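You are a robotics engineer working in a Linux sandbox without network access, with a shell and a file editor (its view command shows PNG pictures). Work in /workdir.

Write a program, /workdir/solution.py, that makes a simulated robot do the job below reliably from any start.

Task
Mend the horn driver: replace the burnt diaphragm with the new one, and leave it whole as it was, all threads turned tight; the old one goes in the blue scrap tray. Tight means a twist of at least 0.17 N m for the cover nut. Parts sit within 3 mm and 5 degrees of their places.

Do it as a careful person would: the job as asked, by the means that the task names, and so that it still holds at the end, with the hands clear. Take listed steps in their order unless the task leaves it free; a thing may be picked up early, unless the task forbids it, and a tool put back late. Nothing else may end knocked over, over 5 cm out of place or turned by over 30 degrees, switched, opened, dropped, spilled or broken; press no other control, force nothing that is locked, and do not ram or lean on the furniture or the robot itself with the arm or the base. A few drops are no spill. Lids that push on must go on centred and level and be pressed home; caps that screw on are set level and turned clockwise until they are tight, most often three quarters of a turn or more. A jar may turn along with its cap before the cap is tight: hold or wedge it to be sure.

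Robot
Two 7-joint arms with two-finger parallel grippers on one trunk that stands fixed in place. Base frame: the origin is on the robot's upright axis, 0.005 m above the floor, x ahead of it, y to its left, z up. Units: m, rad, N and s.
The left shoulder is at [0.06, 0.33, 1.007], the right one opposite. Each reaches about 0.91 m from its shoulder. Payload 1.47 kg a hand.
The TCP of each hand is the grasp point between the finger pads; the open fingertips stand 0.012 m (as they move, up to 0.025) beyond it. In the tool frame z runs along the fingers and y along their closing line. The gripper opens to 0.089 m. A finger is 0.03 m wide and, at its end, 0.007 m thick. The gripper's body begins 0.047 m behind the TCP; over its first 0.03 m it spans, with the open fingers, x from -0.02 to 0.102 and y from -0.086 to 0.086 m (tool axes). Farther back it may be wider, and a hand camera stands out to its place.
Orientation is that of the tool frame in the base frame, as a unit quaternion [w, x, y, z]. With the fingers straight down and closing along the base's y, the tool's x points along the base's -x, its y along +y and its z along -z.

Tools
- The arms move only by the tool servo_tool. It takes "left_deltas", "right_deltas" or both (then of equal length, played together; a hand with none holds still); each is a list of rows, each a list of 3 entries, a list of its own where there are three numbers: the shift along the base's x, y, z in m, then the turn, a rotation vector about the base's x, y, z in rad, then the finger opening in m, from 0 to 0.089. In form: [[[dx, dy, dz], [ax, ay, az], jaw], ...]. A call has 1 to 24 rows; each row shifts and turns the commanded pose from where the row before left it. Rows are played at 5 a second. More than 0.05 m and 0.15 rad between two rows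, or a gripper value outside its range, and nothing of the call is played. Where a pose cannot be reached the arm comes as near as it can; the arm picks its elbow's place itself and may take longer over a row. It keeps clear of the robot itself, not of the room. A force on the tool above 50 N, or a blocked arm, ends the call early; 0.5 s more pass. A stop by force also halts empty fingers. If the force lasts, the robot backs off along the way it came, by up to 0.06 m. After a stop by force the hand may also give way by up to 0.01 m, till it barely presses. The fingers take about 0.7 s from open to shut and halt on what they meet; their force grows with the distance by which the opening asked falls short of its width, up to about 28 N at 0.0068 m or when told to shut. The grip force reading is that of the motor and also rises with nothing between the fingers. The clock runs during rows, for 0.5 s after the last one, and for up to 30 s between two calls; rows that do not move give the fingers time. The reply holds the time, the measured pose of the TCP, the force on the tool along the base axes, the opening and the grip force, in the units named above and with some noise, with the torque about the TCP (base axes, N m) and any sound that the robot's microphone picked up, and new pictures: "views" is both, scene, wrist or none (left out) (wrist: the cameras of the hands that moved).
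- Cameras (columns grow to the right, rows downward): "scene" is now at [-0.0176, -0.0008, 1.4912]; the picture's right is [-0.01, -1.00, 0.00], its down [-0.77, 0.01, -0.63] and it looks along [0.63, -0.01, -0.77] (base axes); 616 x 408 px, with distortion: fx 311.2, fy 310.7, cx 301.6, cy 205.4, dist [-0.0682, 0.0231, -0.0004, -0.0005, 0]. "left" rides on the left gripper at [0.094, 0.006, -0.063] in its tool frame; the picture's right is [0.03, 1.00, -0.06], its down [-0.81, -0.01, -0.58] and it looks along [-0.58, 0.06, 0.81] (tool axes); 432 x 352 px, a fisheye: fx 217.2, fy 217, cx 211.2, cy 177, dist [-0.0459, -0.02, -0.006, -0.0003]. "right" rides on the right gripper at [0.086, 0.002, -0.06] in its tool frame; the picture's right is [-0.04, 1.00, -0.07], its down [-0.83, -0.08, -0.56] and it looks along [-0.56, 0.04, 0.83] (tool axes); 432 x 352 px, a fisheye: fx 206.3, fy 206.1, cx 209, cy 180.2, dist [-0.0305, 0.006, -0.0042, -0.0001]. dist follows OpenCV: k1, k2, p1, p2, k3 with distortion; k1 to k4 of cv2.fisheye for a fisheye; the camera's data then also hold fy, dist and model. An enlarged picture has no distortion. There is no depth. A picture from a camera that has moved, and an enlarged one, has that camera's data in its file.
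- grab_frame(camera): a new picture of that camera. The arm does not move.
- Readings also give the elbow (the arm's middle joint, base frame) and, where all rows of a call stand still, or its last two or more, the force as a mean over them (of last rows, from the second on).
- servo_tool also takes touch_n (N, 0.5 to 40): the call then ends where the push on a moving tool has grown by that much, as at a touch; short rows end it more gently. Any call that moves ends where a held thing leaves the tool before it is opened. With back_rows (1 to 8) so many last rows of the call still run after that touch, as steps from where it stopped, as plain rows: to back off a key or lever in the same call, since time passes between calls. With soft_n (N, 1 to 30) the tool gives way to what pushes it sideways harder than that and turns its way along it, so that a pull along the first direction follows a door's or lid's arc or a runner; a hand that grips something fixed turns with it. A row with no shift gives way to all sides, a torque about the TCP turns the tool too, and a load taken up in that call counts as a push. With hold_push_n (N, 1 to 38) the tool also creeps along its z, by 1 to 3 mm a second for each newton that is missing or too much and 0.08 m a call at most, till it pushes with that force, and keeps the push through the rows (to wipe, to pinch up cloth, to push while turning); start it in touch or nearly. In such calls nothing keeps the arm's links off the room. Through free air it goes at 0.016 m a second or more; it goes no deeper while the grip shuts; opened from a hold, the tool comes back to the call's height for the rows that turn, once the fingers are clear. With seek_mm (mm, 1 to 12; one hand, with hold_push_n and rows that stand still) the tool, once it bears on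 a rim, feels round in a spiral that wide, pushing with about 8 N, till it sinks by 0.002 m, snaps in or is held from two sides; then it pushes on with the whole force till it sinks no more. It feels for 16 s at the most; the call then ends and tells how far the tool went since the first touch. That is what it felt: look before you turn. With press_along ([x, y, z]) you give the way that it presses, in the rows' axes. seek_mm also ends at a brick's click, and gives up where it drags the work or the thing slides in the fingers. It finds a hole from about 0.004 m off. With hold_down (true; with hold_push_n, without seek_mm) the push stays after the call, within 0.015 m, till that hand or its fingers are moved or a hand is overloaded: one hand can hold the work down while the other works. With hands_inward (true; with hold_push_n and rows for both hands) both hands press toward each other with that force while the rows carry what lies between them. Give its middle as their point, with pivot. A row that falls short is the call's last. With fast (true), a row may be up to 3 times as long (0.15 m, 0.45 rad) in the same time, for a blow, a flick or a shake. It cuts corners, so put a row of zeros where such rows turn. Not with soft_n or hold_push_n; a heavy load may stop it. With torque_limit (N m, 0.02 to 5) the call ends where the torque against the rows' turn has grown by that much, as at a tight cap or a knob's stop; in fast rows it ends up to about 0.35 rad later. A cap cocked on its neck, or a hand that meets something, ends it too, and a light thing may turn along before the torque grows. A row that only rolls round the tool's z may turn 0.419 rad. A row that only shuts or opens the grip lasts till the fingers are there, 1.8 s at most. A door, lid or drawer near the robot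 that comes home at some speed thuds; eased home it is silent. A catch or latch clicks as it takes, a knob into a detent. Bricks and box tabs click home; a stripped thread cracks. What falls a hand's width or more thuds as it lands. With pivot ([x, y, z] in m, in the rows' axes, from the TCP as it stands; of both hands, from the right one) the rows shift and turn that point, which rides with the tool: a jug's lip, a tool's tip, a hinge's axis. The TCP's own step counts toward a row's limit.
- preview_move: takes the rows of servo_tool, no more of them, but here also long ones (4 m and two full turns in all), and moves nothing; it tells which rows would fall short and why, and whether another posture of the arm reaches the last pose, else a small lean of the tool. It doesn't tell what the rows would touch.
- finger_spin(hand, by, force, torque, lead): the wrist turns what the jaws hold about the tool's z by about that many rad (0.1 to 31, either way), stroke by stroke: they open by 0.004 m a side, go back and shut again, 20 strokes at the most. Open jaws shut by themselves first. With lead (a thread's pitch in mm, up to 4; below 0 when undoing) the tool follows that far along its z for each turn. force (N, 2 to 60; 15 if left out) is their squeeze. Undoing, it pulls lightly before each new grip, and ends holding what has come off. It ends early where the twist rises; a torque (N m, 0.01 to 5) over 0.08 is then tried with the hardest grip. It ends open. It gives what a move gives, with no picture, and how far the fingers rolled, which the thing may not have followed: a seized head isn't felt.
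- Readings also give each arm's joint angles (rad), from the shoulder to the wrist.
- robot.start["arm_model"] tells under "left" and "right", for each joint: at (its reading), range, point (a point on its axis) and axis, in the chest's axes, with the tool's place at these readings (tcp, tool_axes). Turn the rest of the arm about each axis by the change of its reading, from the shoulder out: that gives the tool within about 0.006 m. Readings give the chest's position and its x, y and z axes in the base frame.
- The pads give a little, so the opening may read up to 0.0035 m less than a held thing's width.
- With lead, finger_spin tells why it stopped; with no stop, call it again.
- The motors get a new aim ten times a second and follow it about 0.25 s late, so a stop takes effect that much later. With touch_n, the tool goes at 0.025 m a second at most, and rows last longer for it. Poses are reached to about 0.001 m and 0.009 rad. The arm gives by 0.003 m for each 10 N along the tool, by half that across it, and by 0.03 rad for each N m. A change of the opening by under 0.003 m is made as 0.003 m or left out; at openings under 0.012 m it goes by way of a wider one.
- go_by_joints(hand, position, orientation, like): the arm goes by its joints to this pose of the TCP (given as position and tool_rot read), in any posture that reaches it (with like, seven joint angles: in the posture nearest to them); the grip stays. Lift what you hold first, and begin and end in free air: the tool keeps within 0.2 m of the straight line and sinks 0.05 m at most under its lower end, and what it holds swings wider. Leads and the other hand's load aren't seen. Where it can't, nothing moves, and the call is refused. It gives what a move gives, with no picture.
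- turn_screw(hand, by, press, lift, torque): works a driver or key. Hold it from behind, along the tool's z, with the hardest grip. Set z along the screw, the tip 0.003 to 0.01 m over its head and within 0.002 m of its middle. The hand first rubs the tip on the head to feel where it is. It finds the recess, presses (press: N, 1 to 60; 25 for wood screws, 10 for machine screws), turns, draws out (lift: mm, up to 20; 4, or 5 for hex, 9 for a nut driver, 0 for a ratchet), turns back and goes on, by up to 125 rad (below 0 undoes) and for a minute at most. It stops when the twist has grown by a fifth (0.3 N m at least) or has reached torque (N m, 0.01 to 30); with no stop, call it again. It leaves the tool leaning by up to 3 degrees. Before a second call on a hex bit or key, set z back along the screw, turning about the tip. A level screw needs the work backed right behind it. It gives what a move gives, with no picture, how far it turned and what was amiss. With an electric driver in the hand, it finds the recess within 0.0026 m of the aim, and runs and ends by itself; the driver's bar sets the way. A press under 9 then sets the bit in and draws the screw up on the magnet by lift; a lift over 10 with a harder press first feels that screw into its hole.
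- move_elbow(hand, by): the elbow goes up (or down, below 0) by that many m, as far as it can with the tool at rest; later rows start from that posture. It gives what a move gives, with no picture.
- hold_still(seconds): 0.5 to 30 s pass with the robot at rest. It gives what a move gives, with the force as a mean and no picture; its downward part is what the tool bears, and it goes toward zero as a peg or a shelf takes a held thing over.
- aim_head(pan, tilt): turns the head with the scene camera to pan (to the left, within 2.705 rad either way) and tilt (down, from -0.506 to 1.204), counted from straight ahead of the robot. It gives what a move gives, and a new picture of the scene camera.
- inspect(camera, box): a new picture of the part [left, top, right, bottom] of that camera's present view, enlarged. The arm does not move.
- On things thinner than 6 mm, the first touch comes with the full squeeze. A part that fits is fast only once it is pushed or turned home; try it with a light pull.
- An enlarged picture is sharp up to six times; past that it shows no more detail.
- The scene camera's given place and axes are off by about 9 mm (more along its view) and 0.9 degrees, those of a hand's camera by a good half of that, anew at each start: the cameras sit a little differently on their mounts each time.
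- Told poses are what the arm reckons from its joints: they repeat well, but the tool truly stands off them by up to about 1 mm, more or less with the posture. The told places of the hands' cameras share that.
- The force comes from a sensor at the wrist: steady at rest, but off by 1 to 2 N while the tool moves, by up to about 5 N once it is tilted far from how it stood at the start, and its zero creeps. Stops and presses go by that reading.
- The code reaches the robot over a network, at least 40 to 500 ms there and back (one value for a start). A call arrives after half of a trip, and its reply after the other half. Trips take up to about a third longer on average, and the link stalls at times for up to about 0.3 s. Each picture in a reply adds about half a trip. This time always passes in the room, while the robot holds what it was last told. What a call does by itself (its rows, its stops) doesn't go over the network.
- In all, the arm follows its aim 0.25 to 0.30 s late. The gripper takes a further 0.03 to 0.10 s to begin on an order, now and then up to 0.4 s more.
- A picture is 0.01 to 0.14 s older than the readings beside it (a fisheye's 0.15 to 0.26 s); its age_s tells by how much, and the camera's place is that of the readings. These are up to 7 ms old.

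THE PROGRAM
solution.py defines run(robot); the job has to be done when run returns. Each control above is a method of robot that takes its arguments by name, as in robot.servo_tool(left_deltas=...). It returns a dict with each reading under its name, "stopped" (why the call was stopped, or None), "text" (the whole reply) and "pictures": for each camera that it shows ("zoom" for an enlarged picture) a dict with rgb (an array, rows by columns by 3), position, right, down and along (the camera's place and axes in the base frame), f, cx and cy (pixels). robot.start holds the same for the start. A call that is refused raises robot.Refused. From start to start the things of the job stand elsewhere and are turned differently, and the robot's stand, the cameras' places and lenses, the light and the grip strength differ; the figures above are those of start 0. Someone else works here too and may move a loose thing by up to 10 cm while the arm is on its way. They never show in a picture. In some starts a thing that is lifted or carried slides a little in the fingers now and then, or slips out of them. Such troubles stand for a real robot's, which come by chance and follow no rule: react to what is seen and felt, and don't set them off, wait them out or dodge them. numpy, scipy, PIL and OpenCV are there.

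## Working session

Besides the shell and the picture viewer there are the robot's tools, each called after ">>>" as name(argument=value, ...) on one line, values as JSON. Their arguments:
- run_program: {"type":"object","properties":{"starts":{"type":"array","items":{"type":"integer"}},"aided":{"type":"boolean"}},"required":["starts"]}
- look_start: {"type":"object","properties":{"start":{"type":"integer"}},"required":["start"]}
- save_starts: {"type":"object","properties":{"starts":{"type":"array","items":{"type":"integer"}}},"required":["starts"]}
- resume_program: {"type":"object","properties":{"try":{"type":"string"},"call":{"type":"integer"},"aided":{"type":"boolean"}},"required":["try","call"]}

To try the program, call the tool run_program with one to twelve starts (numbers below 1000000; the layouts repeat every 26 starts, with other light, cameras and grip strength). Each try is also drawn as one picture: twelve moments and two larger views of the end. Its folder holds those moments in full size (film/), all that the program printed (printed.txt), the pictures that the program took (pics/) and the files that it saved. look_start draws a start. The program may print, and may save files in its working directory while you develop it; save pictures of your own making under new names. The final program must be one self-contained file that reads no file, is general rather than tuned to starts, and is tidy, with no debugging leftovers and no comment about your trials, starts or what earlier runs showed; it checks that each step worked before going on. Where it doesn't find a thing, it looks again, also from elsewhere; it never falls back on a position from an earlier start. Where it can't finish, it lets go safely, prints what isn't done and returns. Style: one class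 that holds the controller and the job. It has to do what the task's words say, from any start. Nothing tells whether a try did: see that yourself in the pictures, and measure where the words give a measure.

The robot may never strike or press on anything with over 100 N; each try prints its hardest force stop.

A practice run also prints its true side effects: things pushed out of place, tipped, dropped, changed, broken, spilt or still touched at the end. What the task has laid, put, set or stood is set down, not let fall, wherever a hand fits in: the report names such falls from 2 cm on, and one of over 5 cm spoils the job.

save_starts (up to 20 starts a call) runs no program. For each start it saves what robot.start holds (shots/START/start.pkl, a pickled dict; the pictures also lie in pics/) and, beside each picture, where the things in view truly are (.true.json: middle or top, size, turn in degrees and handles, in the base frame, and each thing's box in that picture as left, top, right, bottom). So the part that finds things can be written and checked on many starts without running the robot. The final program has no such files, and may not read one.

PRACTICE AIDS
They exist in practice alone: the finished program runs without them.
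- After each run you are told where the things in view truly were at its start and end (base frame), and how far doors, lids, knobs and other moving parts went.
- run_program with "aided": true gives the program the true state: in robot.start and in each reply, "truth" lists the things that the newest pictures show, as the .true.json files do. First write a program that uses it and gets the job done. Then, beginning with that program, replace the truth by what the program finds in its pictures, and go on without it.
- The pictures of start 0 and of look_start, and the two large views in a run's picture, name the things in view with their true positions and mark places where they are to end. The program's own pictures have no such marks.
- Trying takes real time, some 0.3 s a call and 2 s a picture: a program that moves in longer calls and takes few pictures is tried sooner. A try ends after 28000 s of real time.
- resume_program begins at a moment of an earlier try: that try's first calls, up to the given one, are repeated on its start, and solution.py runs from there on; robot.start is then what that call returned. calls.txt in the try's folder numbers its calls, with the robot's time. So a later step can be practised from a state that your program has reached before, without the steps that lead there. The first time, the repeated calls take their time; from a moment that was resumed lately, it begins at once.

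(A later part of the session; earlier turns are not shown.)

```bash
cd /workdir && sed -n 330,720p core.py
```

```text
    def fold(self, hand):
        self.swing(hand, REST * [1, hand.side, 1], hand.side * np.pi / 2, REST_JOINTS)
        hand.resting = True

    def unfold(self, hand, point, yaw):
        if hand.resting:
            bearing = self.bearing(hand, point)
            self.swing(hand, self.ready_point(hand, point), yaw,
                       [-hand.side * bearing, 0.25, 0.0, 1.6, 0.0, 1.3, hand.side * (yaw - bearing)])
            hand.resting = False

    # ------------------------------------------------------------------ pictures

    @staticmethod
    def axes(picture):
        return np.array([picture['right'], picture['down'], picture['along']])

    def corrected(self, picture, fix):
        """The picture with its camera shifted and turned by a fix, given in the camera's axes."""
        right, down, along = Rotation.from_rotvec(fix[3:]).as_matrix() @ self.axes(picture)
        return {**picture, 'position': picture['position'] + fix[:3] @ self.axes(picture),
                'right': right, 'down': down, 'along': along}

    def project(self, picture, points):
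        local = (points - picture['position']) @ self.axes(picture).T
        off, k = np.hypot(local[..., 0], local[..., 1]) + 1e-12, picture.get('dist')
        if k is not None and picture.get('model') == 'fisheye':
            angle = np.arctan2(off, local[..., 2])
            bent = angle * np.polyval([*k[::-1], 1], angle ** 2)
        else:
            slope = off / np.maximum(local[..., 2], 1e-3)
            bent = slope if k is None else slope * np.polyval([k[1], k[0], 1], slope ** 2)
        focal = [picture['f'], picture.get('fy', picture['f'])]
        return local[..., :2] * (bent / off)[..., None] * focal + [picture['cx'], picture['cy']]

    @staticmethod
    def sample(image, pixels):
        """The channels of an image at (column, row) places, channel first; zero outside it."""
        places = [pixels[..., 1], pixels[..., 0]]
        return np.array([ndimage.map_coordinates(channel, places, order=1, output=np.float32)
                         for channel in np.atleast_3d(image).transpose(2, 0, 1)])

    @staticmethod
    def tints(rgb):
        red, green, blue = cv2.split(np.log(cv2.GaussianBlur(rgb.astype(np.float32), (0, 0), 1.0) + 8))
        return np.dstack([red - green, blue - green, green])

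    def develop(self, camera, picture):
        return {**self.corrected(picture, camera.fix), 'raw': picture,
                'tints': self.tints(picture['rgb']) - camera.white}

    def snap(self, camera):
        """A whole picture; the bench in a camera's first one sets its white."""
        picture = self.call('grab_frame', camera=camera.name)['pictures'][camera.name]
        if camera.white is None:
            points = self.bench_poses()[:, :3]
            points = points[(points - picture['position']) @ picture['along'] > 0.15]
            tints = self.sample(self.tints(picture['rgb']), self.project(picture, points)).T
            tints = tints[(np.abs(tints[:, :2]) < 0.3).all(1) & tints.any(1)]
            camera.white = np.median(tints[tints[:, 2] >= np.percentile(tints[:, 2], 80)], 0)
            camera.white[2] = min(camera.white[2], np.log(240))
        return self.develop(camera, picture)

    def enlarge(self, camera, box):
        if camera.white is None:
            self.snap(camera)
        reply = self.call('inspect', camera=camera.name, box=[int(edge) for edge in box])
        return self.develop(camera, reply['pictures']['zoom'])

    def zoom(self, camera, point, radius):
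        """An enlarged picture of what lies within a radius of a point."""
        lens = camera.lens
        if camera is not self.head:
            position, rotation = self.measured(camera)
            turn = rotation * camera.lens_pose[1].inv()
            lens = {**lens, 'position': position + turn.apply(lens['position'] - camera.lens_pose[0]),
                    **{axis: turn.apply(lens[axis]) for axis in ('right', 'down', 'along')}}
        lens = self.corrected(lens, camera.fix)
        rims = np.vstack([point + self.circle(radius, 24) + rise * UP for rise in (-0.004, 0.018)])
        local = (rims - lens['position']) @ self.axes(lens).T
        slopes = np.clip(local[:, :2] / np.maximum(local[:, 2:], 0.01), -0.85, 0.85)
        corners = np.array([[x, y, 1] for y in (slopes[:, 1].min(), slopes[:, 1].max())
                            for x in (slopes[:, 0].min(), slopes[:, 0].max())])
        u, v = self.project(lens, lens['position'] + corners @ self.axes(lens)).T
        size = np.array(lens['rgb'].shape[1::-1])
        low = np.clip([max(u[0], u[2]), max(v[0], v[1])], 0, size - 24)
        high = np.clip([min(u[1], u[3]), min(v[2], v[3])], low + 24, size)
        return self.enlarge(camera, [*low, *high])

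    # ------------------------------------------------------------------ fitting shapes

    def outline(self, tubes, pose, picture):
        """Points and tangents, in the shape's own axes, of the edges that the camera can see."""
        tubes = tubes * self.scale
        eye = self.frame(pose).inv().apply(picture['position'] - pose[:3])
        points, tangents = [], []
        for x, y, bottom, top, outer, inner in tubes:
            for radius in filter(None, (outer, inner)):
                rim = self.circle(radius, int(np.clip(4000 * radius, 20, 72)))
                for z in {bottom, top}:
                    points.append(rim + [x, y, z])
                    tangents.append(np.cross(UP, rim) / radius)
            away, heights = np.hypot(eye[0] - x, eye[1] - y), np.arange(bottom + 0.001, top - 0.001, 0.0015)
            if away > 2 * outer > 0:
                for angle in np.arctan2(eye[1] - y, eye[0] - x) + np.arccos(outer / away) * np.array([-1, 1]):
                    points.append([x, y, 0] + outer * self.along(angle) + heights[:, None] * UP)
                    tangents.append(np.tile(UP, (len(heights), 1)))
        points, tangents = np.vstack(points), np.vstack(tangents)
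        rays, seen = eye - points, np.ones(len(points), bool)
        beyond = 3 * tubes[0, 4] / np.linalg.norm(eye)
        for x, y, bottom, top, outer, inner in tubes:
            share = np.linspace(*np.clip(([[bottom], [top]] - points[:, 2]) / rays[:, 2], 0, beyond), 10)
            off = np.hypot(points[:, 0] + share * rays[:, 0] - x, points[:, 1] + share * rays[:, 1] - y)
            seen &= ~((share > 1e-6) & (off < outer - 1e-5) & (off > inner + 1e-5)).any(0)
        return points[seen], tangents[seen]

    def trace(self, picture, points, tangents):
        """Where edge points fall in a picture, and the edge's normals there."""
        pixels = self.project(picture, points)
        ahead = self.project(picture, points + 1e-4 * tangents) - pixels
        return pixels, ahead[..., ::-1] * [1, -1] / (np.linalg.norm(ahead, axis=-1, keepdims=True) + 1e-12)

    @staticmethod
    def gradients(picture, blur):
        image = cv2.GaussianBlur(np.sqrt(picture['rgb'].astype(np.float32) + 8), (0, 0), blur)
        return cv2.Sobel(image, -1, 1, 0) * blur / 8, cv2.Sobel(image, -1, 0, 1) * blur / 8

    def match(self, picture, tubes, poses, slack):
        """For each pose, how well (up to 1) the picture has edges along the outline, give or take a slack."""
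        distance = np.linalg.norm(poses[:, :3].mean(0) - picture['position'])
        blur = max(0.8, slack * picture['f'] / distance)
        gx, gy = self.gradients(picture, blur)
        field = np.dstack([(gx * gx - gy * gy).sum(2), (2 * gx * gy).sum(2)])
        field /= ndimage.maximum_filter((gx * gx + gy * gy).sum(2), 2 * int(blur) + 1)[..., None] + 0.008
        scores = np.zeros(len(poses))
        for angles in np.unique(poses[:, 3:], axis=0):
            group = np.flatnonzero((poses[:, 3:] == angles).all(1))
            for batch in np.array_split(group, len(group) // 1500 + 1):
                middle = poses[batch].mean(0)
                points, tangents = map(self.frame(middle).apply, self.outline(tubes, middle, picture))
                pixels, normals = self.trace(picture, points + poses[batch, None, :3], tangents)
                (straight, skew), nx, ny = self.sample(field, pixels), normals[..., 0], normals[..., 1]
                scores[batch] = (straight * (nx * nx - ny * ny) + 2 * skew * nx * ny).mean(1)
        return scores

    def nearest_edges(self, picture, tubes, pose, span):
        """Finds the edges beside an outline; returns a function that tells how far a pose misses them."""
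        points, tangents = self.outline(tubes, pose, picture)
        frame = self.frame(pose)
        pixels, normals = self.trace(picture, frame.apply(points) + pose[:3], frame.apply(tangents))
        width = max(2.5, span * picture['f'] / np.linalg.norm(pose[:3] - picture['position']))
        steps = np.linspace(-width, width, 41)
        places = pixels[:, None] + steps[:, None] * normals[:, None]
        gx, gy = (self.sample(gradient, places) for gradient in self.gradients(picture, 1.0))
        strength = np.linalg.norm(gx * normals[:, :1] + gy * normals[:, 1:], axis=0)
        peaks = strength[:, 1:-1] * (strength[:, 1:-1] >= np.maximum(strength[:, :-2], strength[:, 2:]))
        peaks = peaks * np.exp(-(steps[1:-1] / width) ** 2)
        offsets, weights = steps[1 + peaks.argmax(1)], peaks.max(1) / (peaks.max(1) + 0.1)

        def misses(other):
            moved = self.project(picture, self.frame(other).apply(points) + other[:3]) - pixels
            return weights * ((moved * normals).sum(1) - offsets) / width
        return misses

    def best_matches(self, pictures, tubes, poses, slack):
        """The best of the poses in each attitude, in order of merit."""
        poses = poses[np.argsort(-sum(self.match(picture, tubes, poses, slack) for picture in pictures))]
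        return poses[np.sort(np.unique(poses[:, 3:], axis=0, return_index=True)[1])]

    def refine(self, pictures, tubes, pose, free):
        """Draws the free entries of a pose onto the nearest edges; returns the pose and its match."""
        basis = np.eye(6)[list(free)] * [1, 1, 1, 30, 30, 30] * 0.001
        for span in (0.002, 0.0012, 0.0008, 0.0006):
            edges = [self.nearest_edges(picture, tubes, pose, span) for picture in pictures]
            change = least_squares(lambda x: np.hstack([0.01 * x] + [misses(pose + x @ basis) for misses in edges]),
                                   np.zeros(len(basis)), loss='cauchy', f_scale=0.2).x
            pose = pose + change @ basis
        return pose, np.mean([self.match(picture, tubes, pose[None], 0.0005) for picture in pictures])

    def fit(self, pictures, tubes, poses, free=(0, 1), slack=0.0007):
        """The pose that matches best, starting from the given ones, and its match."""
        poses = self.best_matches(pictures, tubes, poses, slack)[:20]
        ray = np.r_[sum(picture['position'] - poses[0, :3] for picture in pictures), 0, 0, 0]
        rises = np.arange(-0.012, 0.013, 0.002) if 2 in free else [0]
        poses = np.vstack([self.around(pose + rise * ray / ray[2], 0.003, 0.0006) for pose in poses for rise in rises])
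        poses = self.best_matches(pictures, tubes, poses, 0.0004)[:6]
        return max((self.refine(pictures, tubes, pose, free) for pose in poses), key=lambda found: found[1])

    def coloured(self, picture, part, poses):
        """Which of the poses have the part's colour on their upper face.

        The new diaphragm must also have its bright dome, and a nut some brass that is free of glare."""
        def tints(radius, level=part.tubes[0, 3]):
            ring = (self.circle(radius, 16) + (level - part.waist) * UP) * self.scale
            return self.sample(picture['tints'], self.project(picture, self.middle(part, poses)[:, None] + ring))

        face = tints(part.face)
        right = (COLOURS[part.colour](*face) & face.any(0)).mean(1) > 0.45
        if part is self.new:
            dome = tints(0.011)
            right &= (COLOURS['brass or glare'](*dome) & (dome[2] > face[2] - 0.03)).mean(1) > 0.45
        if part.threaded and not part.mounted:
            right &= COLOURS['brass'](*tints(part.face, part.tubes[0, 2])).mean(1) > 0.15
        return right

    def spot(self, pictures, part, poses, free=(0, 1), slack=0.0007, least=None):
        """The pose of a part that is seen at about one of the given poses, or None."""
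        poses = poses[self.coloured(pictures[-1], part, poses)]
        if not len(poses):
            return None
        pose, score = self.fit(pictures, part.tubes, poses, free, slack)
        if part is self.cover and not part.mounted:
            poses = self.around(pose, 0, 1, turns=np.radians(np.arange(-60, 60, 2)))
            pose, score = self.fit(pictures, part.tubes, poses, (*free, 3))
        return pose if score > (least or (0.46 if part.threaded else 0.35)) else None

    def spot_tray(self, picture, centre, reach):
        """The tray's pose and size from the largest deep blue patch, or None."""
        cell = 0.002
        line = np.arange(-reach, reach, cell)
        points = np.stack(np.meshgrid(centre[0] + line, centre[1] + line, self.bench + TRAY_RIM), -1)[:, :, 0]
        blue = COLOURS['deep blue'](*cv2.split(picture['tints'])) & ~self.silhouettes(picture, 0.004)
        plan = self.sample(blue.astype(np.float32), self.project(picture, points))[0] > 0.5
        patches = cv2.findContours(plan.astype(np.uint8), cv2.RETR_EXTERNAL, cv2.CHAIN_APPROX_NONE)[0]
        boxes = [box for box in map(cv2.minAreaRect, patches) if 0.035 < min(box[1]) * cell < 0.13]
        if not boxes:
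            return None
        middle, size, angle = max(boxes, key=lambda box: min(box[1]))
        pose = np.r_[centre[:2] - reach + np.array(middle) * cell, self.bench, np.radians(angle), 0, 0]
        return SimpleNamespace(pose=pose, size=np.array(size) * cell)

    # ------------------------------------------------------------------ room on the bench

    def silhouettes(self, picture, margin, tray=False):
        """A mask of the known things in a picture."""
        bodies = [(thing.pose[:3] + self.circle(self.radius(thing) + margin, 24), self.height(thing))
                  for thing in self.standing()]
        if tray:
            corners = np.array([[1, 1, 0], [1, -1, 0], [-1, -1, 0], [-1, 1, 0]]) * np.r_[self.tray.size / 2 + margin, 0]
            bodies.append((self.tray.pose[:3] + self.frame(self.tray.pose).apply(corners), TRAY_RIM))
        mask = np.zeros(picture['rgb'].shape[:2], np.uint8)
        for foot, height in bodies:
            pixels = np.clip(self.project(picture, np.vstack([foot, foot + height * UP])), -5000, 5000)
            cv2.fillConvexPoly(mask, cv2.convexHull(pixels.astype(np.int32)), 1)
        return mask > 0

    def map_bench(self, picture):
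        """Maps the room between the other things on the bench, and how high they can be at most."""
        tints = picture['tints']
        colour = np.hypot(tints[..., 0], tints[..., 1])
        slope = np.linalg.norm(np.dstack([cv2.Sobel(tints, -1, 1, 0), cv2.Sobel(tints, -1, 0, 1)]), axis=2) / 8
        plain = (colour < 0.09) & (tints[..., 2] > -0.8) & (slope < 0.035)
        labels = ndimage.label(ndimage.binary_erosion(plain, iterations=2))[0]
        bench = labels == 1 + np.bincount(labels.ravel(), minlength=2)[1:].argmax()
        bench = ndimage.binary_dilation(bench, iterations=4)
        outline = cv2.fillConvexPoly(np.uint8(bench), cv2.convexHull(cv2.findNonZero(np.uint8(bench))), 1)
        labels = ndimage.label(~(bench | self.silhouettes(picture, 0.014, tray=True)))[0]
        clutter = (labels > 0) & (np.bincount(labels.ravel())[labels] > 25)

        def within(mask, places):
            return self.sample(mask.astype(np.float32), self.project(picture, places))[0] > 0.5

        cell, levels = 0.005, np.arange(0, 0.2, 0.005)
        points = np.stack(np.meshgrid(np.arange(0.3, 1.05, cell), np.arange(-0.7, 0.8, cell), self.bench), -1)[:, :, 0]
        on_bench = within(outline, points)
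        shadow = (self.gap(points, [self.driver]) < 0.04) & (points[..., 0] < self.driver.pose[0] + 0.02)
        hidden = within(clutter, points[:, :, None] + levels[:, None] * UP)
        hidden[shadow & within(colour < 0.15, points)] = False
        free = on_bench & ~hidden[..., 0] & (within(bench, points) | (self.gap(points, self.standing()) < 0.04))
        self.map = SimpleNamespace(points=points, cell=cell, height=np.cumprod(hidden, 2).sum(2) * 0.005 * on_bench,
                                   room=ndimage.distance_transform_edt(free) * cell,
                                   inset=ndimage.distance_transform_edt(on_bench) * cell)

    def mapped(self, layer, points):
        return self.sample(layer, (points[..., :2] - self.map.points[0, 0, :2]) / self.map.cell)[0]

    def skyline(self, points, but, in_tray):
        """The level of the highest thing under each point; light things get a sloping skirt for safety.

        The tray counts as solid unless the fingers are in it."""
        level = self.bench + self.mapped(self.map.height, points)
        outside = self.outside_tray(points)
        wall = (outside > -TRAY_WALL) & (outside < 0.012) if in_tray else np.clip(1 - outside / 0.012, 0, 1.5)
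        level = np.maximum(level, self.bench + TRAY_RIM * wall)
        for thing in self.standing(but):
            tubes, skirt = thing.tubes * self.scale, 1e-6 if thing.mounted or thing is self.driver else 0.012
            tops = thing.pose[:3] + self.frame(thing.pose).apply(tubes[:, [0, 1, 3]])
            for top, radius in zip(tops, tubes[:, 4]):
                beside = np.linalg.norm(points[..., :2] - top[:2], axis=-1) - radius - 0.003
                level = np.maximum(level, np.interp(beside, [0, skirt], [top[2], self.bench]))
        return level

    def crowding(self, tcp, yaw, lean, jaw, but):
        """How deep the hand, or its camera's line of sight, would reach into other things."""
        tip = np.interp(jaw, *FINGERTIP)
        fingers = [(x, side * (jaw / 2 + out), z) for x in np.linspace(-1, 1, 5) * FINGER_SIDE for side in (-1, 1)
                   for out, z in ((0.003, tip), (0.008, tip), (0.013, tip - 0.009), (0.025, -0.012), (0.04, -0.028))]
        body = [(x, y, -0.04) for x in np.arange(-0.04, 0.125, 0.02) for y in np.arange(-0.08, 0.085, 0.02)
                if abs(y) < 0.05 or abs(x) < 0.05]
        wrist = [(-0.05, y, z) for y in (-0.04, 0, 0.04) for z in np.arange(-0.2, -0.07, 0.02)]
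        sight = [(jaw / 2 + x, 0, 0.02 - 1.5 * x) for x in (0.02, 0.03, 0.04)]
        points = tcp + self.attitude(yaw, lean).apply(fingers + body + wrist + sight)
        in_tray = self.outside_tray(tcp + self.attitude(yaw, lean).apply(tip * UP)) < -0.005
        depths = np.maximum(self.skyline(points, but, in_tray) - points[:, 2], 0)
        return depths.max() + depths.mean()

    def stance(self, hand, part, tcp_for, yaw, count=24, leans=(0.0,), effort=lambda yaw, lean: 0.3 * abs(lean)):
        """The cost, yaw and lean of the best way to stand at the place that tcp_for gives for a yaw and lean.

        The yaws are count even steps round from the given one; those at which a grip has failed cost more."""
        choices, bearing = [], self.bearing(hand, tcp_for(yaw, 0.0))
        for turn in self.wrap(2 * np.pi / count * np.arange(count)):
            roll = self.wrap(yaw + turn - bearing)
            for lean in leans:
                if abs(roll) < (ROLL + 0.1 if lean < 0.52 else 1.0):
                    tcp = tcp_for(bearing + roll, lean)
                    cost = (50 * max(0, self.overreach(hand, tcp + 0.025 * UP, bearing + roll, lean))
                            + 10 * self.crowding(tcp, bearing + roll, lean, part.width * self.scale + 0.01, part)
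                            + effort(bearing + roll, lean) + 0.006 * abs(turn) + 0.001 * roll ** 2
                            + 0.03 * sum(abs(self.wrap(bearing + roll - tried)) < 0.4 for tried in part.tried))
                    choices.append((cost, bearing + roll, lean))
        return min(choices)

    def gap(self, points, things):
        """The distance from points to the nearest of some things or the tray."""
        gaps = [np.linalg.norm(points[..., :2] - thing.pose[:2], axis=-1) - self.radius(thing) for thing in things]
        return np.min([self.outside_tray(points), *gaps], axis=0)

    def free_places(self, part, hands):
        """Roomy places that these hands reach, with their costs; larger parts yet to come off choose first."""
        points = self.map.points
        room = np.minimum(self.map.room, self.gap(points, self.standing(part)))
        away = np.linalg.norm(points - self.driver.pose[:3], axis=-1)
        claims = [(thing, self.hands if thing is self.old else [self.main])
                  for thing in (self.cover, self.old, self.ring)
                  if self.old.mounted and thing.mounted and self.radius(thing) >= self.radius(part)]
        for thing, takers in claims + [(part, hands)]:
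            spare = room - max(self.radius(thing) + 0.01, thing.width / 2 + 0.028)
            brink = np.maximum(self.radius(thing) + 0.05 - self.map.inset, 0)
            cost = 0.3 * np.abs(away - 0.12 - 1.8 * self.radius(thing)) + 2 * brink
            cost += np.maximum(0.015 - spare, 0) + 30 * np.maximum(-spare, 0)
            if thing.threaded:      # a nut that slips bounces far
                way = np.linalg.norm(points - thing.pose[:3], axis=-1)
                cost += np.maximum(0.15 - self.map.inset, 0) + (0.6 if thing.pose[2] < self.bench + 0.03 else 0.1) * way
                cost += np.maximum(0.07 - self.outside_tray(points), 0)
            for hand in takers:
                cost += 50 * np.maximum(self.overreach(hand, points + 0.06 * UP) + 0.006, 0)
            place = points.reshape(-1, 3)[cost.argmin()]
            room = np.minimum(room, np.linalg.norm(points - place, axis=-1) - self.radius(thing))
        for _ in range(8):
            place = points.reshape(-1, 3)[cost.argmin()]
            yield cost.min(), place
            cost[np.linalg.norm(points - place, axis=-1) < 0.045] = np.inf

    # ------------------------------------------------------------------ finding things

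    def overview(self, pan=0.1):
        """A picture of the bench from the head, with the arms out of the way."""
        for hand in self.hands:
            self.rest(hand)
        if pan != self.head.pan:
            self.call('aim_head', pan=pan, tilt=0.8)
            self.call('hold_still', seconds=1.0)
            self.head.pan, self.head.lens = pan, self.snap(self.head)['raw']
        rows, columns = self.head.lens['rgb'].shape[:2]
        return self.enlarge(self.head, [0.2 * columns, 0.25 * rows, 0.8 * columns, 0.72 * rows])

    def bench_poses(self, rise=0.0):
        """Level poses all over the part of the bench that the arms can reach."""
        grid = np.meshgrid(np.arange(0.4, 0.95, 0.003), np.arange(-0.65, 0.7, 0.003), self.bench + rise, 0, 0, 0)
        return np.stack(grid, -1).reshape(-1, 6)

    def from_head(self, name, spot):
        """What spot finds in a picture from the head, which turns to both sides if need be."""
        for pan in (0.1, -0.35, 0.55):
            found = spot(self.overview(pan))
            if found is not None:
                return found
        raise RuntimeError(f'the {name} was not found')

    def survey_driver(self):
        """Finds the driver roughly, from the head."""
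        def spot(picture):
            poses = self.bench_poses()
            if self.cover.mounted:
                poses = poses[self.coloured(picture, self.cover, poses + np.r_[self.cover.seat, 0, 0, 0])]
            else:
                poses = poses[np.linalg.norm(poses[:, :2] - self.driver.pose[:2], axis=1) < 0.15]
            if not len(poses):
                return None
```

```bash
cd /workdir && sed -n 720,1100p core.py
```

```text
                return None
            tubes = self.assembly()
            pose = self.fit([picture], tubes[~tubes[:, :2].any(1)], poses, slack=0.002)[0]
            pose[3] = 0.0 if self.driver.pose is None else self.driver.pose[3]
            poses = self.around(pose, 0.012, 0.002, turns=np.radians(np.arange(-60, 60, 3)))
            pose, score = self.fit([self.zoom(self.head, pose[:3] + 0.05 * UP, 0.1)], tubes, poses, (0, 1, 3), 0.0014)
            return pose if score > 0.17 else None
        self.set_driver(self.from_head('driver', spot))

    def survey_bench(self):
        """Finds the tray and the new diaphragm from the head, and maps the rest."""
        self.tray = self.from_head('tray', lambda picture: self.spot_tray(picture, np.array([0.45, 0.0]), 0.55))
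        if not self.new.mounted:
            self.new.pose = self.from_head(
                self.new.name, lambda picture: self.spot([picture], self.new, self.bench_poses(), slack=0.002))
        self.map_bench(self.overview())

    def sight_marks(self, hand, marks, middle):
        """A picture, and the middles of some parts in it (NaN if unseen); the first one is about there."""
        first = marks[0].pose + np.r_[middle - self.middle(marks[0], marks[0].pose), 0, 0, 0]
        picture = self.zoom(hand, first[:3], self.radius(marks[0]) + 0.03)
        poses = self.around(first, 0.05, 0.002, np.arange(-0.024, 0.025, 0.008))
        seen = [self.spot([picture], marks[0], poses, (0, 1, 2), 0.0014)]
        for mark in marks[1:] if seen[0] is not None else ():
            seat = seen[0] + np.r_[self.frame(seen[0]).apply(mark.seat - marks[0].seat) * self.scale, 0, 0, 0]
            seen.append(self.spot([picture], mark, self.around(seat, 0.012, 0.001), (0, 1, 2)))
        middles = np.full((len(marks), 3), np.nan)
        for index, pose in enumerate(seen):
            if pose is not None:
                middles[index] = self.middle(marks[index], pose)
        return picture, middles

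    def calibrate(self, hand, marks, doubt, size=0.0):
        """Finds how a hand's camera truly sits, and the middles of some parts, by seeing them from all round.

        doubt tells how far off their known places may be. A size, if given, also tells their distance.
        A shift of camera and parts together along the vertical stays open."""
        guess, rim = np.array([self.middle(mark, mark.pose) for mark in marks]), self.circle(size, 3)[:, None]
        x, views = np.r_[hand.fix, guess.ravel()], []

        def angles(x):
            return np.array([(self.project(self.corrected(raw, x[:6]), x[6:].reshape(-1, 3) + rim) - pixels) / raw['f']
                             for raw, pixels in views])

        def misses(x):
            return np.r_[np.nan_to_num(angles(x)).ravel() / 0.0017,
                         x[:3] / 0.004, x[3:6] / 0.01, (x[6:] - guess.ravel()) / doubt]

        for roll, height in ((2.0, 0.16), (2.0, 0.075), (0.0, 0.075), (-2.0, 0.075), (-2.0, 0.16)):
            self.travel(hand, x[6:9], self.bearing(hand, x[6:9]) + roll * hand.side, jaw=0.089,
                        height=max(x[8] - self.bench, 0.06) + height)
            picture, middles = self.sight_marks(hand, marks, x[6:9])
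            views.append((picture['raw'], self.project(picture, middles + rim)))
            x = least_squares(misses, x, loss='soft_l1', x_scale='jac').x
        x = least_squares(misses, x, loss='cauchy', f_scale=2.0, x_scale='jac').x
        if (np.abs(angles(x)).max(axis=(1, 3)) < 0.007).sum(0).min() < len(views) - 1:
            raise RuntimeError(f'the views of the {marks[0].name} do not agree')
        hand.fix = x[:6]
        return x[6:].reshape(-1, 3), self.axes(picture['raw']) @ UP

    def check_driver(self, hand):
        """Measures the driver's pose from above, and looks for it afresh if it has been moved away."""
        for _ in range(3):
            centre = self.driver.pose[:3]
            bearing = self.bearing(hand, centre)
            yaw = bearing + np.clip(hand.yaw - bearing, -2.0, 2.0)
            self.travel(hand, centre - 0.03 * self.along(yaw), yaw, jaw=0.089, height=TRAVEL + 0.02)
            picture = self.zoom(hand, centre + POST_TOP * UP, 0.078)
            poses = self.around(self.driver.pose, 0.016, 0.002, turns=np.radians(np.arange(-12, 13, 3)))
            pose, score = self.fit([picture], self.assembly(), poses, (0, 1, 3), 0.0014)
            if score > 0.35:
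                self.set_driver(pose)
                return picture
            self.survey_driver()
        raise RuntimeError('the driver cannot be made out')

    def stray_poses(self, picture, part, poses, decoys=()):
        """The ways in which a part can lie at these level poses, except in line with a like part or a decoy."""
        sights = self.middle(part, poses) - picture['position']
        sights /= np.linalg.norm(sights, axis=1, keepdims=True)
        twins = [other.pose for other in self.standing(part) if other.colour == part.colour]
        clear = np.ones(len(poses), bool)
        for decoy in [*twins, *decoys]:
            aside = np.cross(sights, self.middle(part, decoy) - picture['position'])
            clear &= np.linalg.norm(aside, axis=1) > 0.016
        return self.tipped(part, poses[clear], LEVEL + TOPPLED if part.threaded else LEVEL)

    def examine(self, hand, part, middle):
        """The whole pose of a part that lies about there, or None; the two views face the driver."""
        pictures, bearing, away = [], self.bearing(hand, middle), middle - self.driver.pose[:3]
        side = bearing + np.clip(self.wrap(np.arctan2(away[1], away[0]) - bearing), 0.9 - ROLL, ROLL - 0.9)
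        for yaw in (side + 0.9, side - 0.9):
            self.travel(hand, middle + 0.02 * self.along(yaw), yaw, jaw=0.089, height=TRAVEL + 0.01)
            pictures.append(self.zoom(hand, middle - part.waist * UP, self.radius(part) + 0.035))
        level = np.r_[middle - part.waist * UP, part.pose[3], 0, 0]
        poses = self.around(level, 0.026, 0.002, np.arange(-0.024, 0.025, 0.004))
        poses = self.stray_poses(pictures[-1], part, poses[poses[:, 2] > self.bench - 0.004])
        poses = poses[self.coloured(pictures[-1], part, poses)]
        if len(poses) and not part.threaded:
            level = self.best_matches(pictures, part.tubes, poses, 0.0014)[0]
            poses = self.tipped(part, self.around(level, 0.006, 0.002, (-0.005, 0, 0.005)), SLANTED)
        pose = self.spot(pictures, part, poses, (0, 1, 2, 4, 5), 0.001)
        if pose is not None and part.faces:
            top, underside = (sum(self.match(picture, np.array([[0, 0, z, z, 0, radius]]), pose[None], 0.0002)[0]
                                  for picture in pictures) for radius, z in part.faces)
            part.flipped = underside > top
        return pose

    def resting_poses(self, part, centre, reach):
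        """Where a stray part could lie about a centre: on the bench, in the tray, on the cover or on the driver."""
        poses = self.around(np.r_[centre[:2], self.bench, part.pose[3], 0, 0], reach, 0.003)
        poses[:, 2] += TRAY_FLOOR * (self.outside_tray(poses) < 0)
        for thing in self.standing(part):
            if not thing.threaded:
                over = np.linalg.norm(poses[:, :2] - thing.pose[:2], axis=1) < self.radius(thing)
                poses[:, 2] = np.maximum(poses[:, 2], over * (thing.pose[2] + thing.tubes[0, 3] * self.scale))
        return poses

    def look_about(self, centre, radius):
        """Pictures of the bench with their centres: first about a point, then behind the driver and farther off."""
        def from_hand(point):
            yaw = self.bearing(self.main, point)
            self.travel(self.main, point + 0.02 * self.along(yaw), yaw, jaw=0.089, height=0.24)
            return self.zoom(self.main, point + 0.02 * UP, radius), point

        def from_head(point):
            self.overview()
            return self.zoom(self.head, point + 0.02 * UP, radius), point

        yield from_hand(centre)
        yield from_head(centre)
        yield from_hand(self.driver.pose[:3] + [0.1, 0, 0])
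        yield from map(from_head, centre + self.circle(0.22, 6))

    def search(self, part):
        """Finds a part that has been moved or has fallen."""
        for picture, centre in self.look_about(np.r_[part.pose[:2], self.bench], 0.14 + self.radius(part)):
            tried = []
            while len(tried) < 2:
                poses = self.stray_poses(picture, part, self.resting_poses(part, centre, 0.15), tried)
                tried.append(self.spot([picture], part, poses, slack=0.002, least=0.3))
                if tried[-1] is None:
                    break
                pose = self.examine(self.main, part, self.middle(part, tried[-1]))
                if pose is not None and self.lowest(part, pose) > self.bench - 0.004:
                    if abs(pose[2] - self.bench) < 0.003 and self.tilt(pose) < 0.13:
                        pose[[2, 4, 5]] = self.bench, 0, 0
                    part.pose, part.lost = pose, False
                    if part.threaded and pose[2] > self.bench + PLATE_TOP:
                        self.check_stud(part)
                    elif part.threaded and self.outside_tray(pose) < 0.06:
                        self.sight_tray(self.main)
                    return
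        raise RuntimeError(f'the {part.name} was not found')

    def check_stud(self, nut):
        """Notes whether a nut that was found on the driver still sits on its stud."""
        self.check_driver(self.main)
        off = nut.pose - self.seat_pose(nut)
        if self.tilt(nut.pose) < 0.25 and np.linalg.norm(off[:2]) < 0.004:
            nut.mounted, nut.proud = True, off[2]
            self.set_driver(self.driver.pose)

    def sight(self, hand, part):
        """Measures a part's place from close by, and how much too high its size makes it seem."""
        picture = self.zoom(hand, part.pose[:3], self.radius(part) + 0.014)
        pose = self.spot([picture], part, self.around(part.pose, 0.018, 0.001))
        if pose is None or part.mounted and np.linalg.norm(pose[:2] - part.pose[:2]) > 0.004:
            if not part.mounted or part.threaded and len(part.tried) > 1:
                part.mounted, part.lost = False, True
            raise RuntimeError(f'the {part.name} is not where it was')
        seeming = self.fit([picture], part.tubes, pose[None], (0, 1, 2, 4, 5))[0]
        part.pose, part.bias = pose, np.clip(seeming[2] - pose[2], -0.002, 0.002)

    def sight_tray(self, hand):
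        """Measures the tray from above, following it till two looks agree."""
        for _ in range(4):
            centre = self.tray.pose[:3]
            yaw = self.bearing(hand, centre)
            self.travel(hand, centre - 0.05 * self.along(yaw), yaw)
            tray = self.spot_tray(self.snap(hand), centre, 0.22)
            if tray is None:
                break
            self.tray = tray
            if np.linalg.norm(tray.pose[:3] - centre) < 0.02 and tray.size.min() > 0.068:
                return
        raise RuntimeError('the tray is not where it was')

    # ------------------------------------------------------------------ handling

    def check_hold(self, hand):
        part = hand.holding
        if part and self.read(hand, 'width') < 0.5 * part.width:
            part.pose, part.lost, hand.holding = self.held_pose(hand), True, None
            raise RuntimeError(f'the {part.name} slipped out of the fingers')

    def note_hold(self, hand, part, pose):
        position, rotation = self.measured(hand)
        hand.holding, part.pose, part.mounted, part.grip_yaw = part, pose, False, hand.yaw - pose[3]
        part.offset, part.hold = rotation.inv().apply(pose[:3] - position), rotation.inv() * self.frame(pose)
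        part.tried.clear()

    def held_pose(self, hand):
        position, rotation = self.measured(hand)
        return self.pose_of(position + rotation.apply(hand.holding.offset), rotation * hand.holding.hold)

    @staticmethod
    def levelling(hold, aim=0.0):
        """The lean that brings a part held in this way nearest to a tilt, and the tilt that it then has."""
        x, _, z = hold.apply(UP)
        tilts = np.arccos(np.clip(x * np.sin(LEANS) - z * np.cos(LEANS), -1, 1))
        best = np.argmin(np.abs(tilts - aim) + 0.3 * np.abs(LEANS))
        return LEANS[best], tilts[best]

    def sight_held(self, hand):
        """Measures how the part sits in the fingers; tells whether it could be made out."""
        part, expected = hand.holding, self.held_pose(hand)
        picture = self.zoom(hand, expected[:3], self.radius(part) + 0.008)
        pose = self.spot([picture], part, self.around(expected, 0.01, 0.001, (-0.004, 0)), (0, 1, 2, 4, 5))
        if pose is None:
            return False
        ray = picture['position'] - pose[:3]
        pose[:3] -= part.bias * ray / ray[2]
        if abs(pose[2] - expected[2]) < 0.0014 and self.tilt(pose) < 0.03:
            pose = self.fit([picture], part.tubes, self.around(np.r_[expected[:3], pose[3], 0, 0], 0.01, 0.001))[0]
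        self.note_hold(hand, part, pose)
        return True

    def check_level(self, hand, limit):
        if not self.sight_held(hand) or self.tilt(hand.holding.pose) > limit:
            raise RuntimeError(f'the {hand.holding.name} hangs askew in the fingers')

    def grip_stance(self, hand, part, upright=False, count=24):
        """How best to take a part; one that lies tilted is taken so that the hand can level it."""
        def righting(yaw, lean):
            second, tilt = self.levelling(self.attitude(yaw, lean).inv() * self.frame(part.pose))
            return 0.05 * tilt + 0.04 * (tilt > 0.45) + 0.01 * abs(lean) + 0.015 * abs(second)

        choose = partial(self.stance, hand, part, partial(self.grip_point, part))
        if self.tilt(part.pose) > 0.13:
            return choose(np.arctan2(-part.pose[4], part.pose[5]), count, LEANS, righting)
        leans = (0.0,) if upright or part.mounted else LEANS
        if part is self.cover or part.mounted:
            return choose(part.pose[3] + part.grip_yaw, 6, leans)
        return choose(hand.yaw, 24, leans)

    def grip_point(self, part, yaw, lean):
        """The TCP's place for a grip; leaning fingers take the part toward their lower corner."""
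        shift = np.clip((0.1 if part.threaded else 0.035) * lean, 0 if self.tilt(part.pose) else -0.01, 0.01)
        tip = self.middle(part, part.pose) + shift * self.along(yaw)
        floor = self.lowest(part, part.pose) + max(0.0009, part.grip - 0.0021)
        tip[2] = max(tip[2] - part.waist * self.scale + part.grip, floor + 1.1 * FINGER_SIDE * abs(np.sin(lean)))
        return tip - self.attitude(yaw, lean).apply(UP) * self.fingertip(part)

    def setting_point(self, part, place, yaw, lean=0.0):
        """The TCP's place at which a held part, or else a corner of the fingers, comes down on a place."""
        attitude = self.attitude(yaw, lean)
        hanging = self.pose_of(attitude.apply(part.offset), attitude * part.hold)
        corner = self.fingertip(part) * np.cos(lean) + FINGER_SIDE * abs(np.sin(lean))
        return place[:3] - np.r_[hanging[:2], min(hanging[2], self.lowest(part, hanging), -corner)]

    def setting_stance(self, hand, part, place):
        """How best to set a held part down level or, if it would topple, on its side and ready for the next grip."""
        def next_grip(yaw, lean):
            attitude = self.attitude(yaw, lean)
            pose = self.pose_of(tcp_for(yaw, lean) + attitude.apply(part.offset), attitude * part.hold)
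            return 10 * self.grip_stance(hand, SimpleNamespace(**{**vars(part), 'pose': pose}), count=2)[0]

        tcp_for = partial(self.setting_point, part, place)
        lean, tilt = self.levelling(part.hold)
        if tilt < 0.5:
            return self.stance(hand, part, tcp_for, hand.yaw, leans=[lean])
        return self.stance(hand, part, tcp_for, hand.yaw, 12, self.levelling(part.hold, np.pi / 2)[:1], next_grip)

    def reach_for(self, hand, part, yaw, lean=0.0):
        """Brings the open fingers round a part; one that lies flat gets a last look from just above."""
        grip_point = partial(self.grip_point, part, yaw, lean)
        above = (self.height(part) - part.grip + 0.008) * UP
        if part.mounted:
            above[2] = max(above[2], (STUD_TOP - part.seat[2]) * self.scale + 0.003)
        part.tried.append(yaw)
        self.travel(hand, grip_point(), yaw, lean, part.width * self.scale + 0.012)
        self.move(hand, grip_point() + above, guard=6, pause=2)
        if not self.tilt(part.pose):
            self.sight(hand, part)
        self.settle(hand, grip_point() + above)
        idle = self.read(hand, 'contact_force')[2]
        self.move(hand, grip_point(), guard=6, step=0.003, pause=2)
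        if self.read(hand, 'contact_force')[2] > idle + 2 and self.read(hand, 'position')[2] > grip_point()[2] + 0.002:
            raise RuntimeError(f'something beside the {part.name} is under the fingers')

    def grasp(self, hand, part, bank=0.0):
        self.move(hand, bank=bank, jaw=0.0, pause=2)
        if abs(self.read(hand, 'width') - part.width * self.scale) > 0.007:
            raise RuntimeError(f'the fingers missed the {part.name}')

    def release(self, hand):
        if hand.holding:
            hand.holding.pose, hand.holding = self.held_pose(hand), None
        self.move(hand, jaw=min(0.089, self.read(hand, 'width') + 0.009), pause=1)
        self.move(hand, hand.position + 0.03 * UP, step=0.01)

    def pick(self, hand, part, upright=False):
        """Takes a part and lifts it clear; one that keeps binding is let go where it was."""
        mounted = part.mounted
        if part.threaded and mounted:
            self.unscrew(hand, part)
        else:
            part.lost = not mounted
            self.reach_for(hand, part, *self.grip_stance(hand, part, upright)[1:])
            self.grasp(hand, part)
            part.lost = False
        self.note_hold(hand, part, part.pose)
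        origin = hand.position
        for _ in range(1 if part.threaded else 3):
            binds = self.play(hand, self.line(hand, origin + 0.025 * UP, step=0.005), touch_n=14)
            self.check_hold(hand)
            if not binds:
                return
        self.play(hand, self.line(hand, origin, step=0.002), touch_n=14)
        self.release(hand)
        part.mounted, part.lost = mounted, not mounted
        raise RuntimeError(f'the {part.name} does not come free')

    def put_down(self, hand, hands=()):
        """Sets what the hand holds on a free place of the bench, where these hands reach it too."""
        def trouble(choice):
            return choice[0] + max(self.setting_stance(hand, part, choice[1])[0], 0.04)

        part = hand.holding
        for _ in range(3):
            place = min(self.free_places(part, [hand, self.main, *hands]), key=trouble)[1]
            if self.lower_onto_bench(hand, part, place):
                break
            self.map.room = np.minimum(self.map.room, np.linalg.norm(self.map.points - place, axis=-1) - 0.01)
        self.release(hand)
        part.pose[[2, 4, 5]] = self.bench, 0, 0

    def carry(self, hand, goal, yaw, lean):
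        """Takes a held part to above a place; a nut from the bench goes no higher than the way needs."""
        if hand.holding.threaded and hand.position[2] < self.bench + 0.07:
            path = self.line(hand, goal + 0.025 * UP, yaw, lean, step=0.015)
            for lift in np.outer([0.005, 0.025, 0.045], UP):
                if not any(self.crowding(point[:3] + lift - 0.008 * UP, *point[3:5], 0.025, None)
                           or self.overreach(hand, point[:3] + lift, *point[3:5]) > 0.003 for point in path):
                    self.move(hand, hand.position + lift, guard=8)
                    self.move(hand, path[-1][:3] + lift, yaw=yaw, lean=lean, guard=8)
                    return
        self.travel(hand, goal, yaw, lean)

    def lower_onto_bench(self, hand, part, place):
        """Lowers a held part, as level as it can be, till it bears; tells whether that is on the bench."""
        _, yaw, lean = self.setting_stance(hand, part, place)
        goal = self.setting_point(part, place, yaw, lean)
        self.carry(hand, goal, yaw, lean)
        early = self.play(hand, self.line(hand, goal + 0.012 * UP), touch_n=4.0)
        self.check_hold(hand)
        if not early and self.touch_down(hand, goal[2]) < 0.004:
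            return True
        return not self.sight_held(hand) or self.lowest(part, part.pose) < self.bench + 0.004

    def lower_onto_seat(self, hand, part, first_touch, home):
        """Lowers a held part till it is no more than home over its seat, feeling round for the way in."""
        seat = self.seat_pose(part)
        tcp_for = partial(self.setting_point, part, seat)
        if part.threaded:
            yaw = self.stroke_yaws(hand, part, seat)[1]
        elif part is self.cover:
            yaw = self.stance(hand, part, tcp_for, seat[3] + part.grip_yaw, 3)[1]
        else:
            yaw = self.stance(hand, part, tcp_for, seat[3], 6)[1]
        turned = part.grip_yaw
        self.travel(hand, tcp_for(yaw), yaw)
        clear = (STUD_TOP - part.seat[2]) * self.scale + 0.008
        self.move(hand, tcp_for(yaw) + clear * UP, guard=5, pause=2)
        self.check_level(hand, 0.07)
        if not part.threaded and part.offset[2] < self.fingertip(part):
            raise RuntimeError(f'the {part.name} has slid up between the fingers')
        self.move(hand, yaw=yaw + self.wrap(part.grip_yaw - turned))
        goal = seat[:3] - self.measured(hand)[1].apply(part.offset)
        self.settle(hand, goal + clear * UP)
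```

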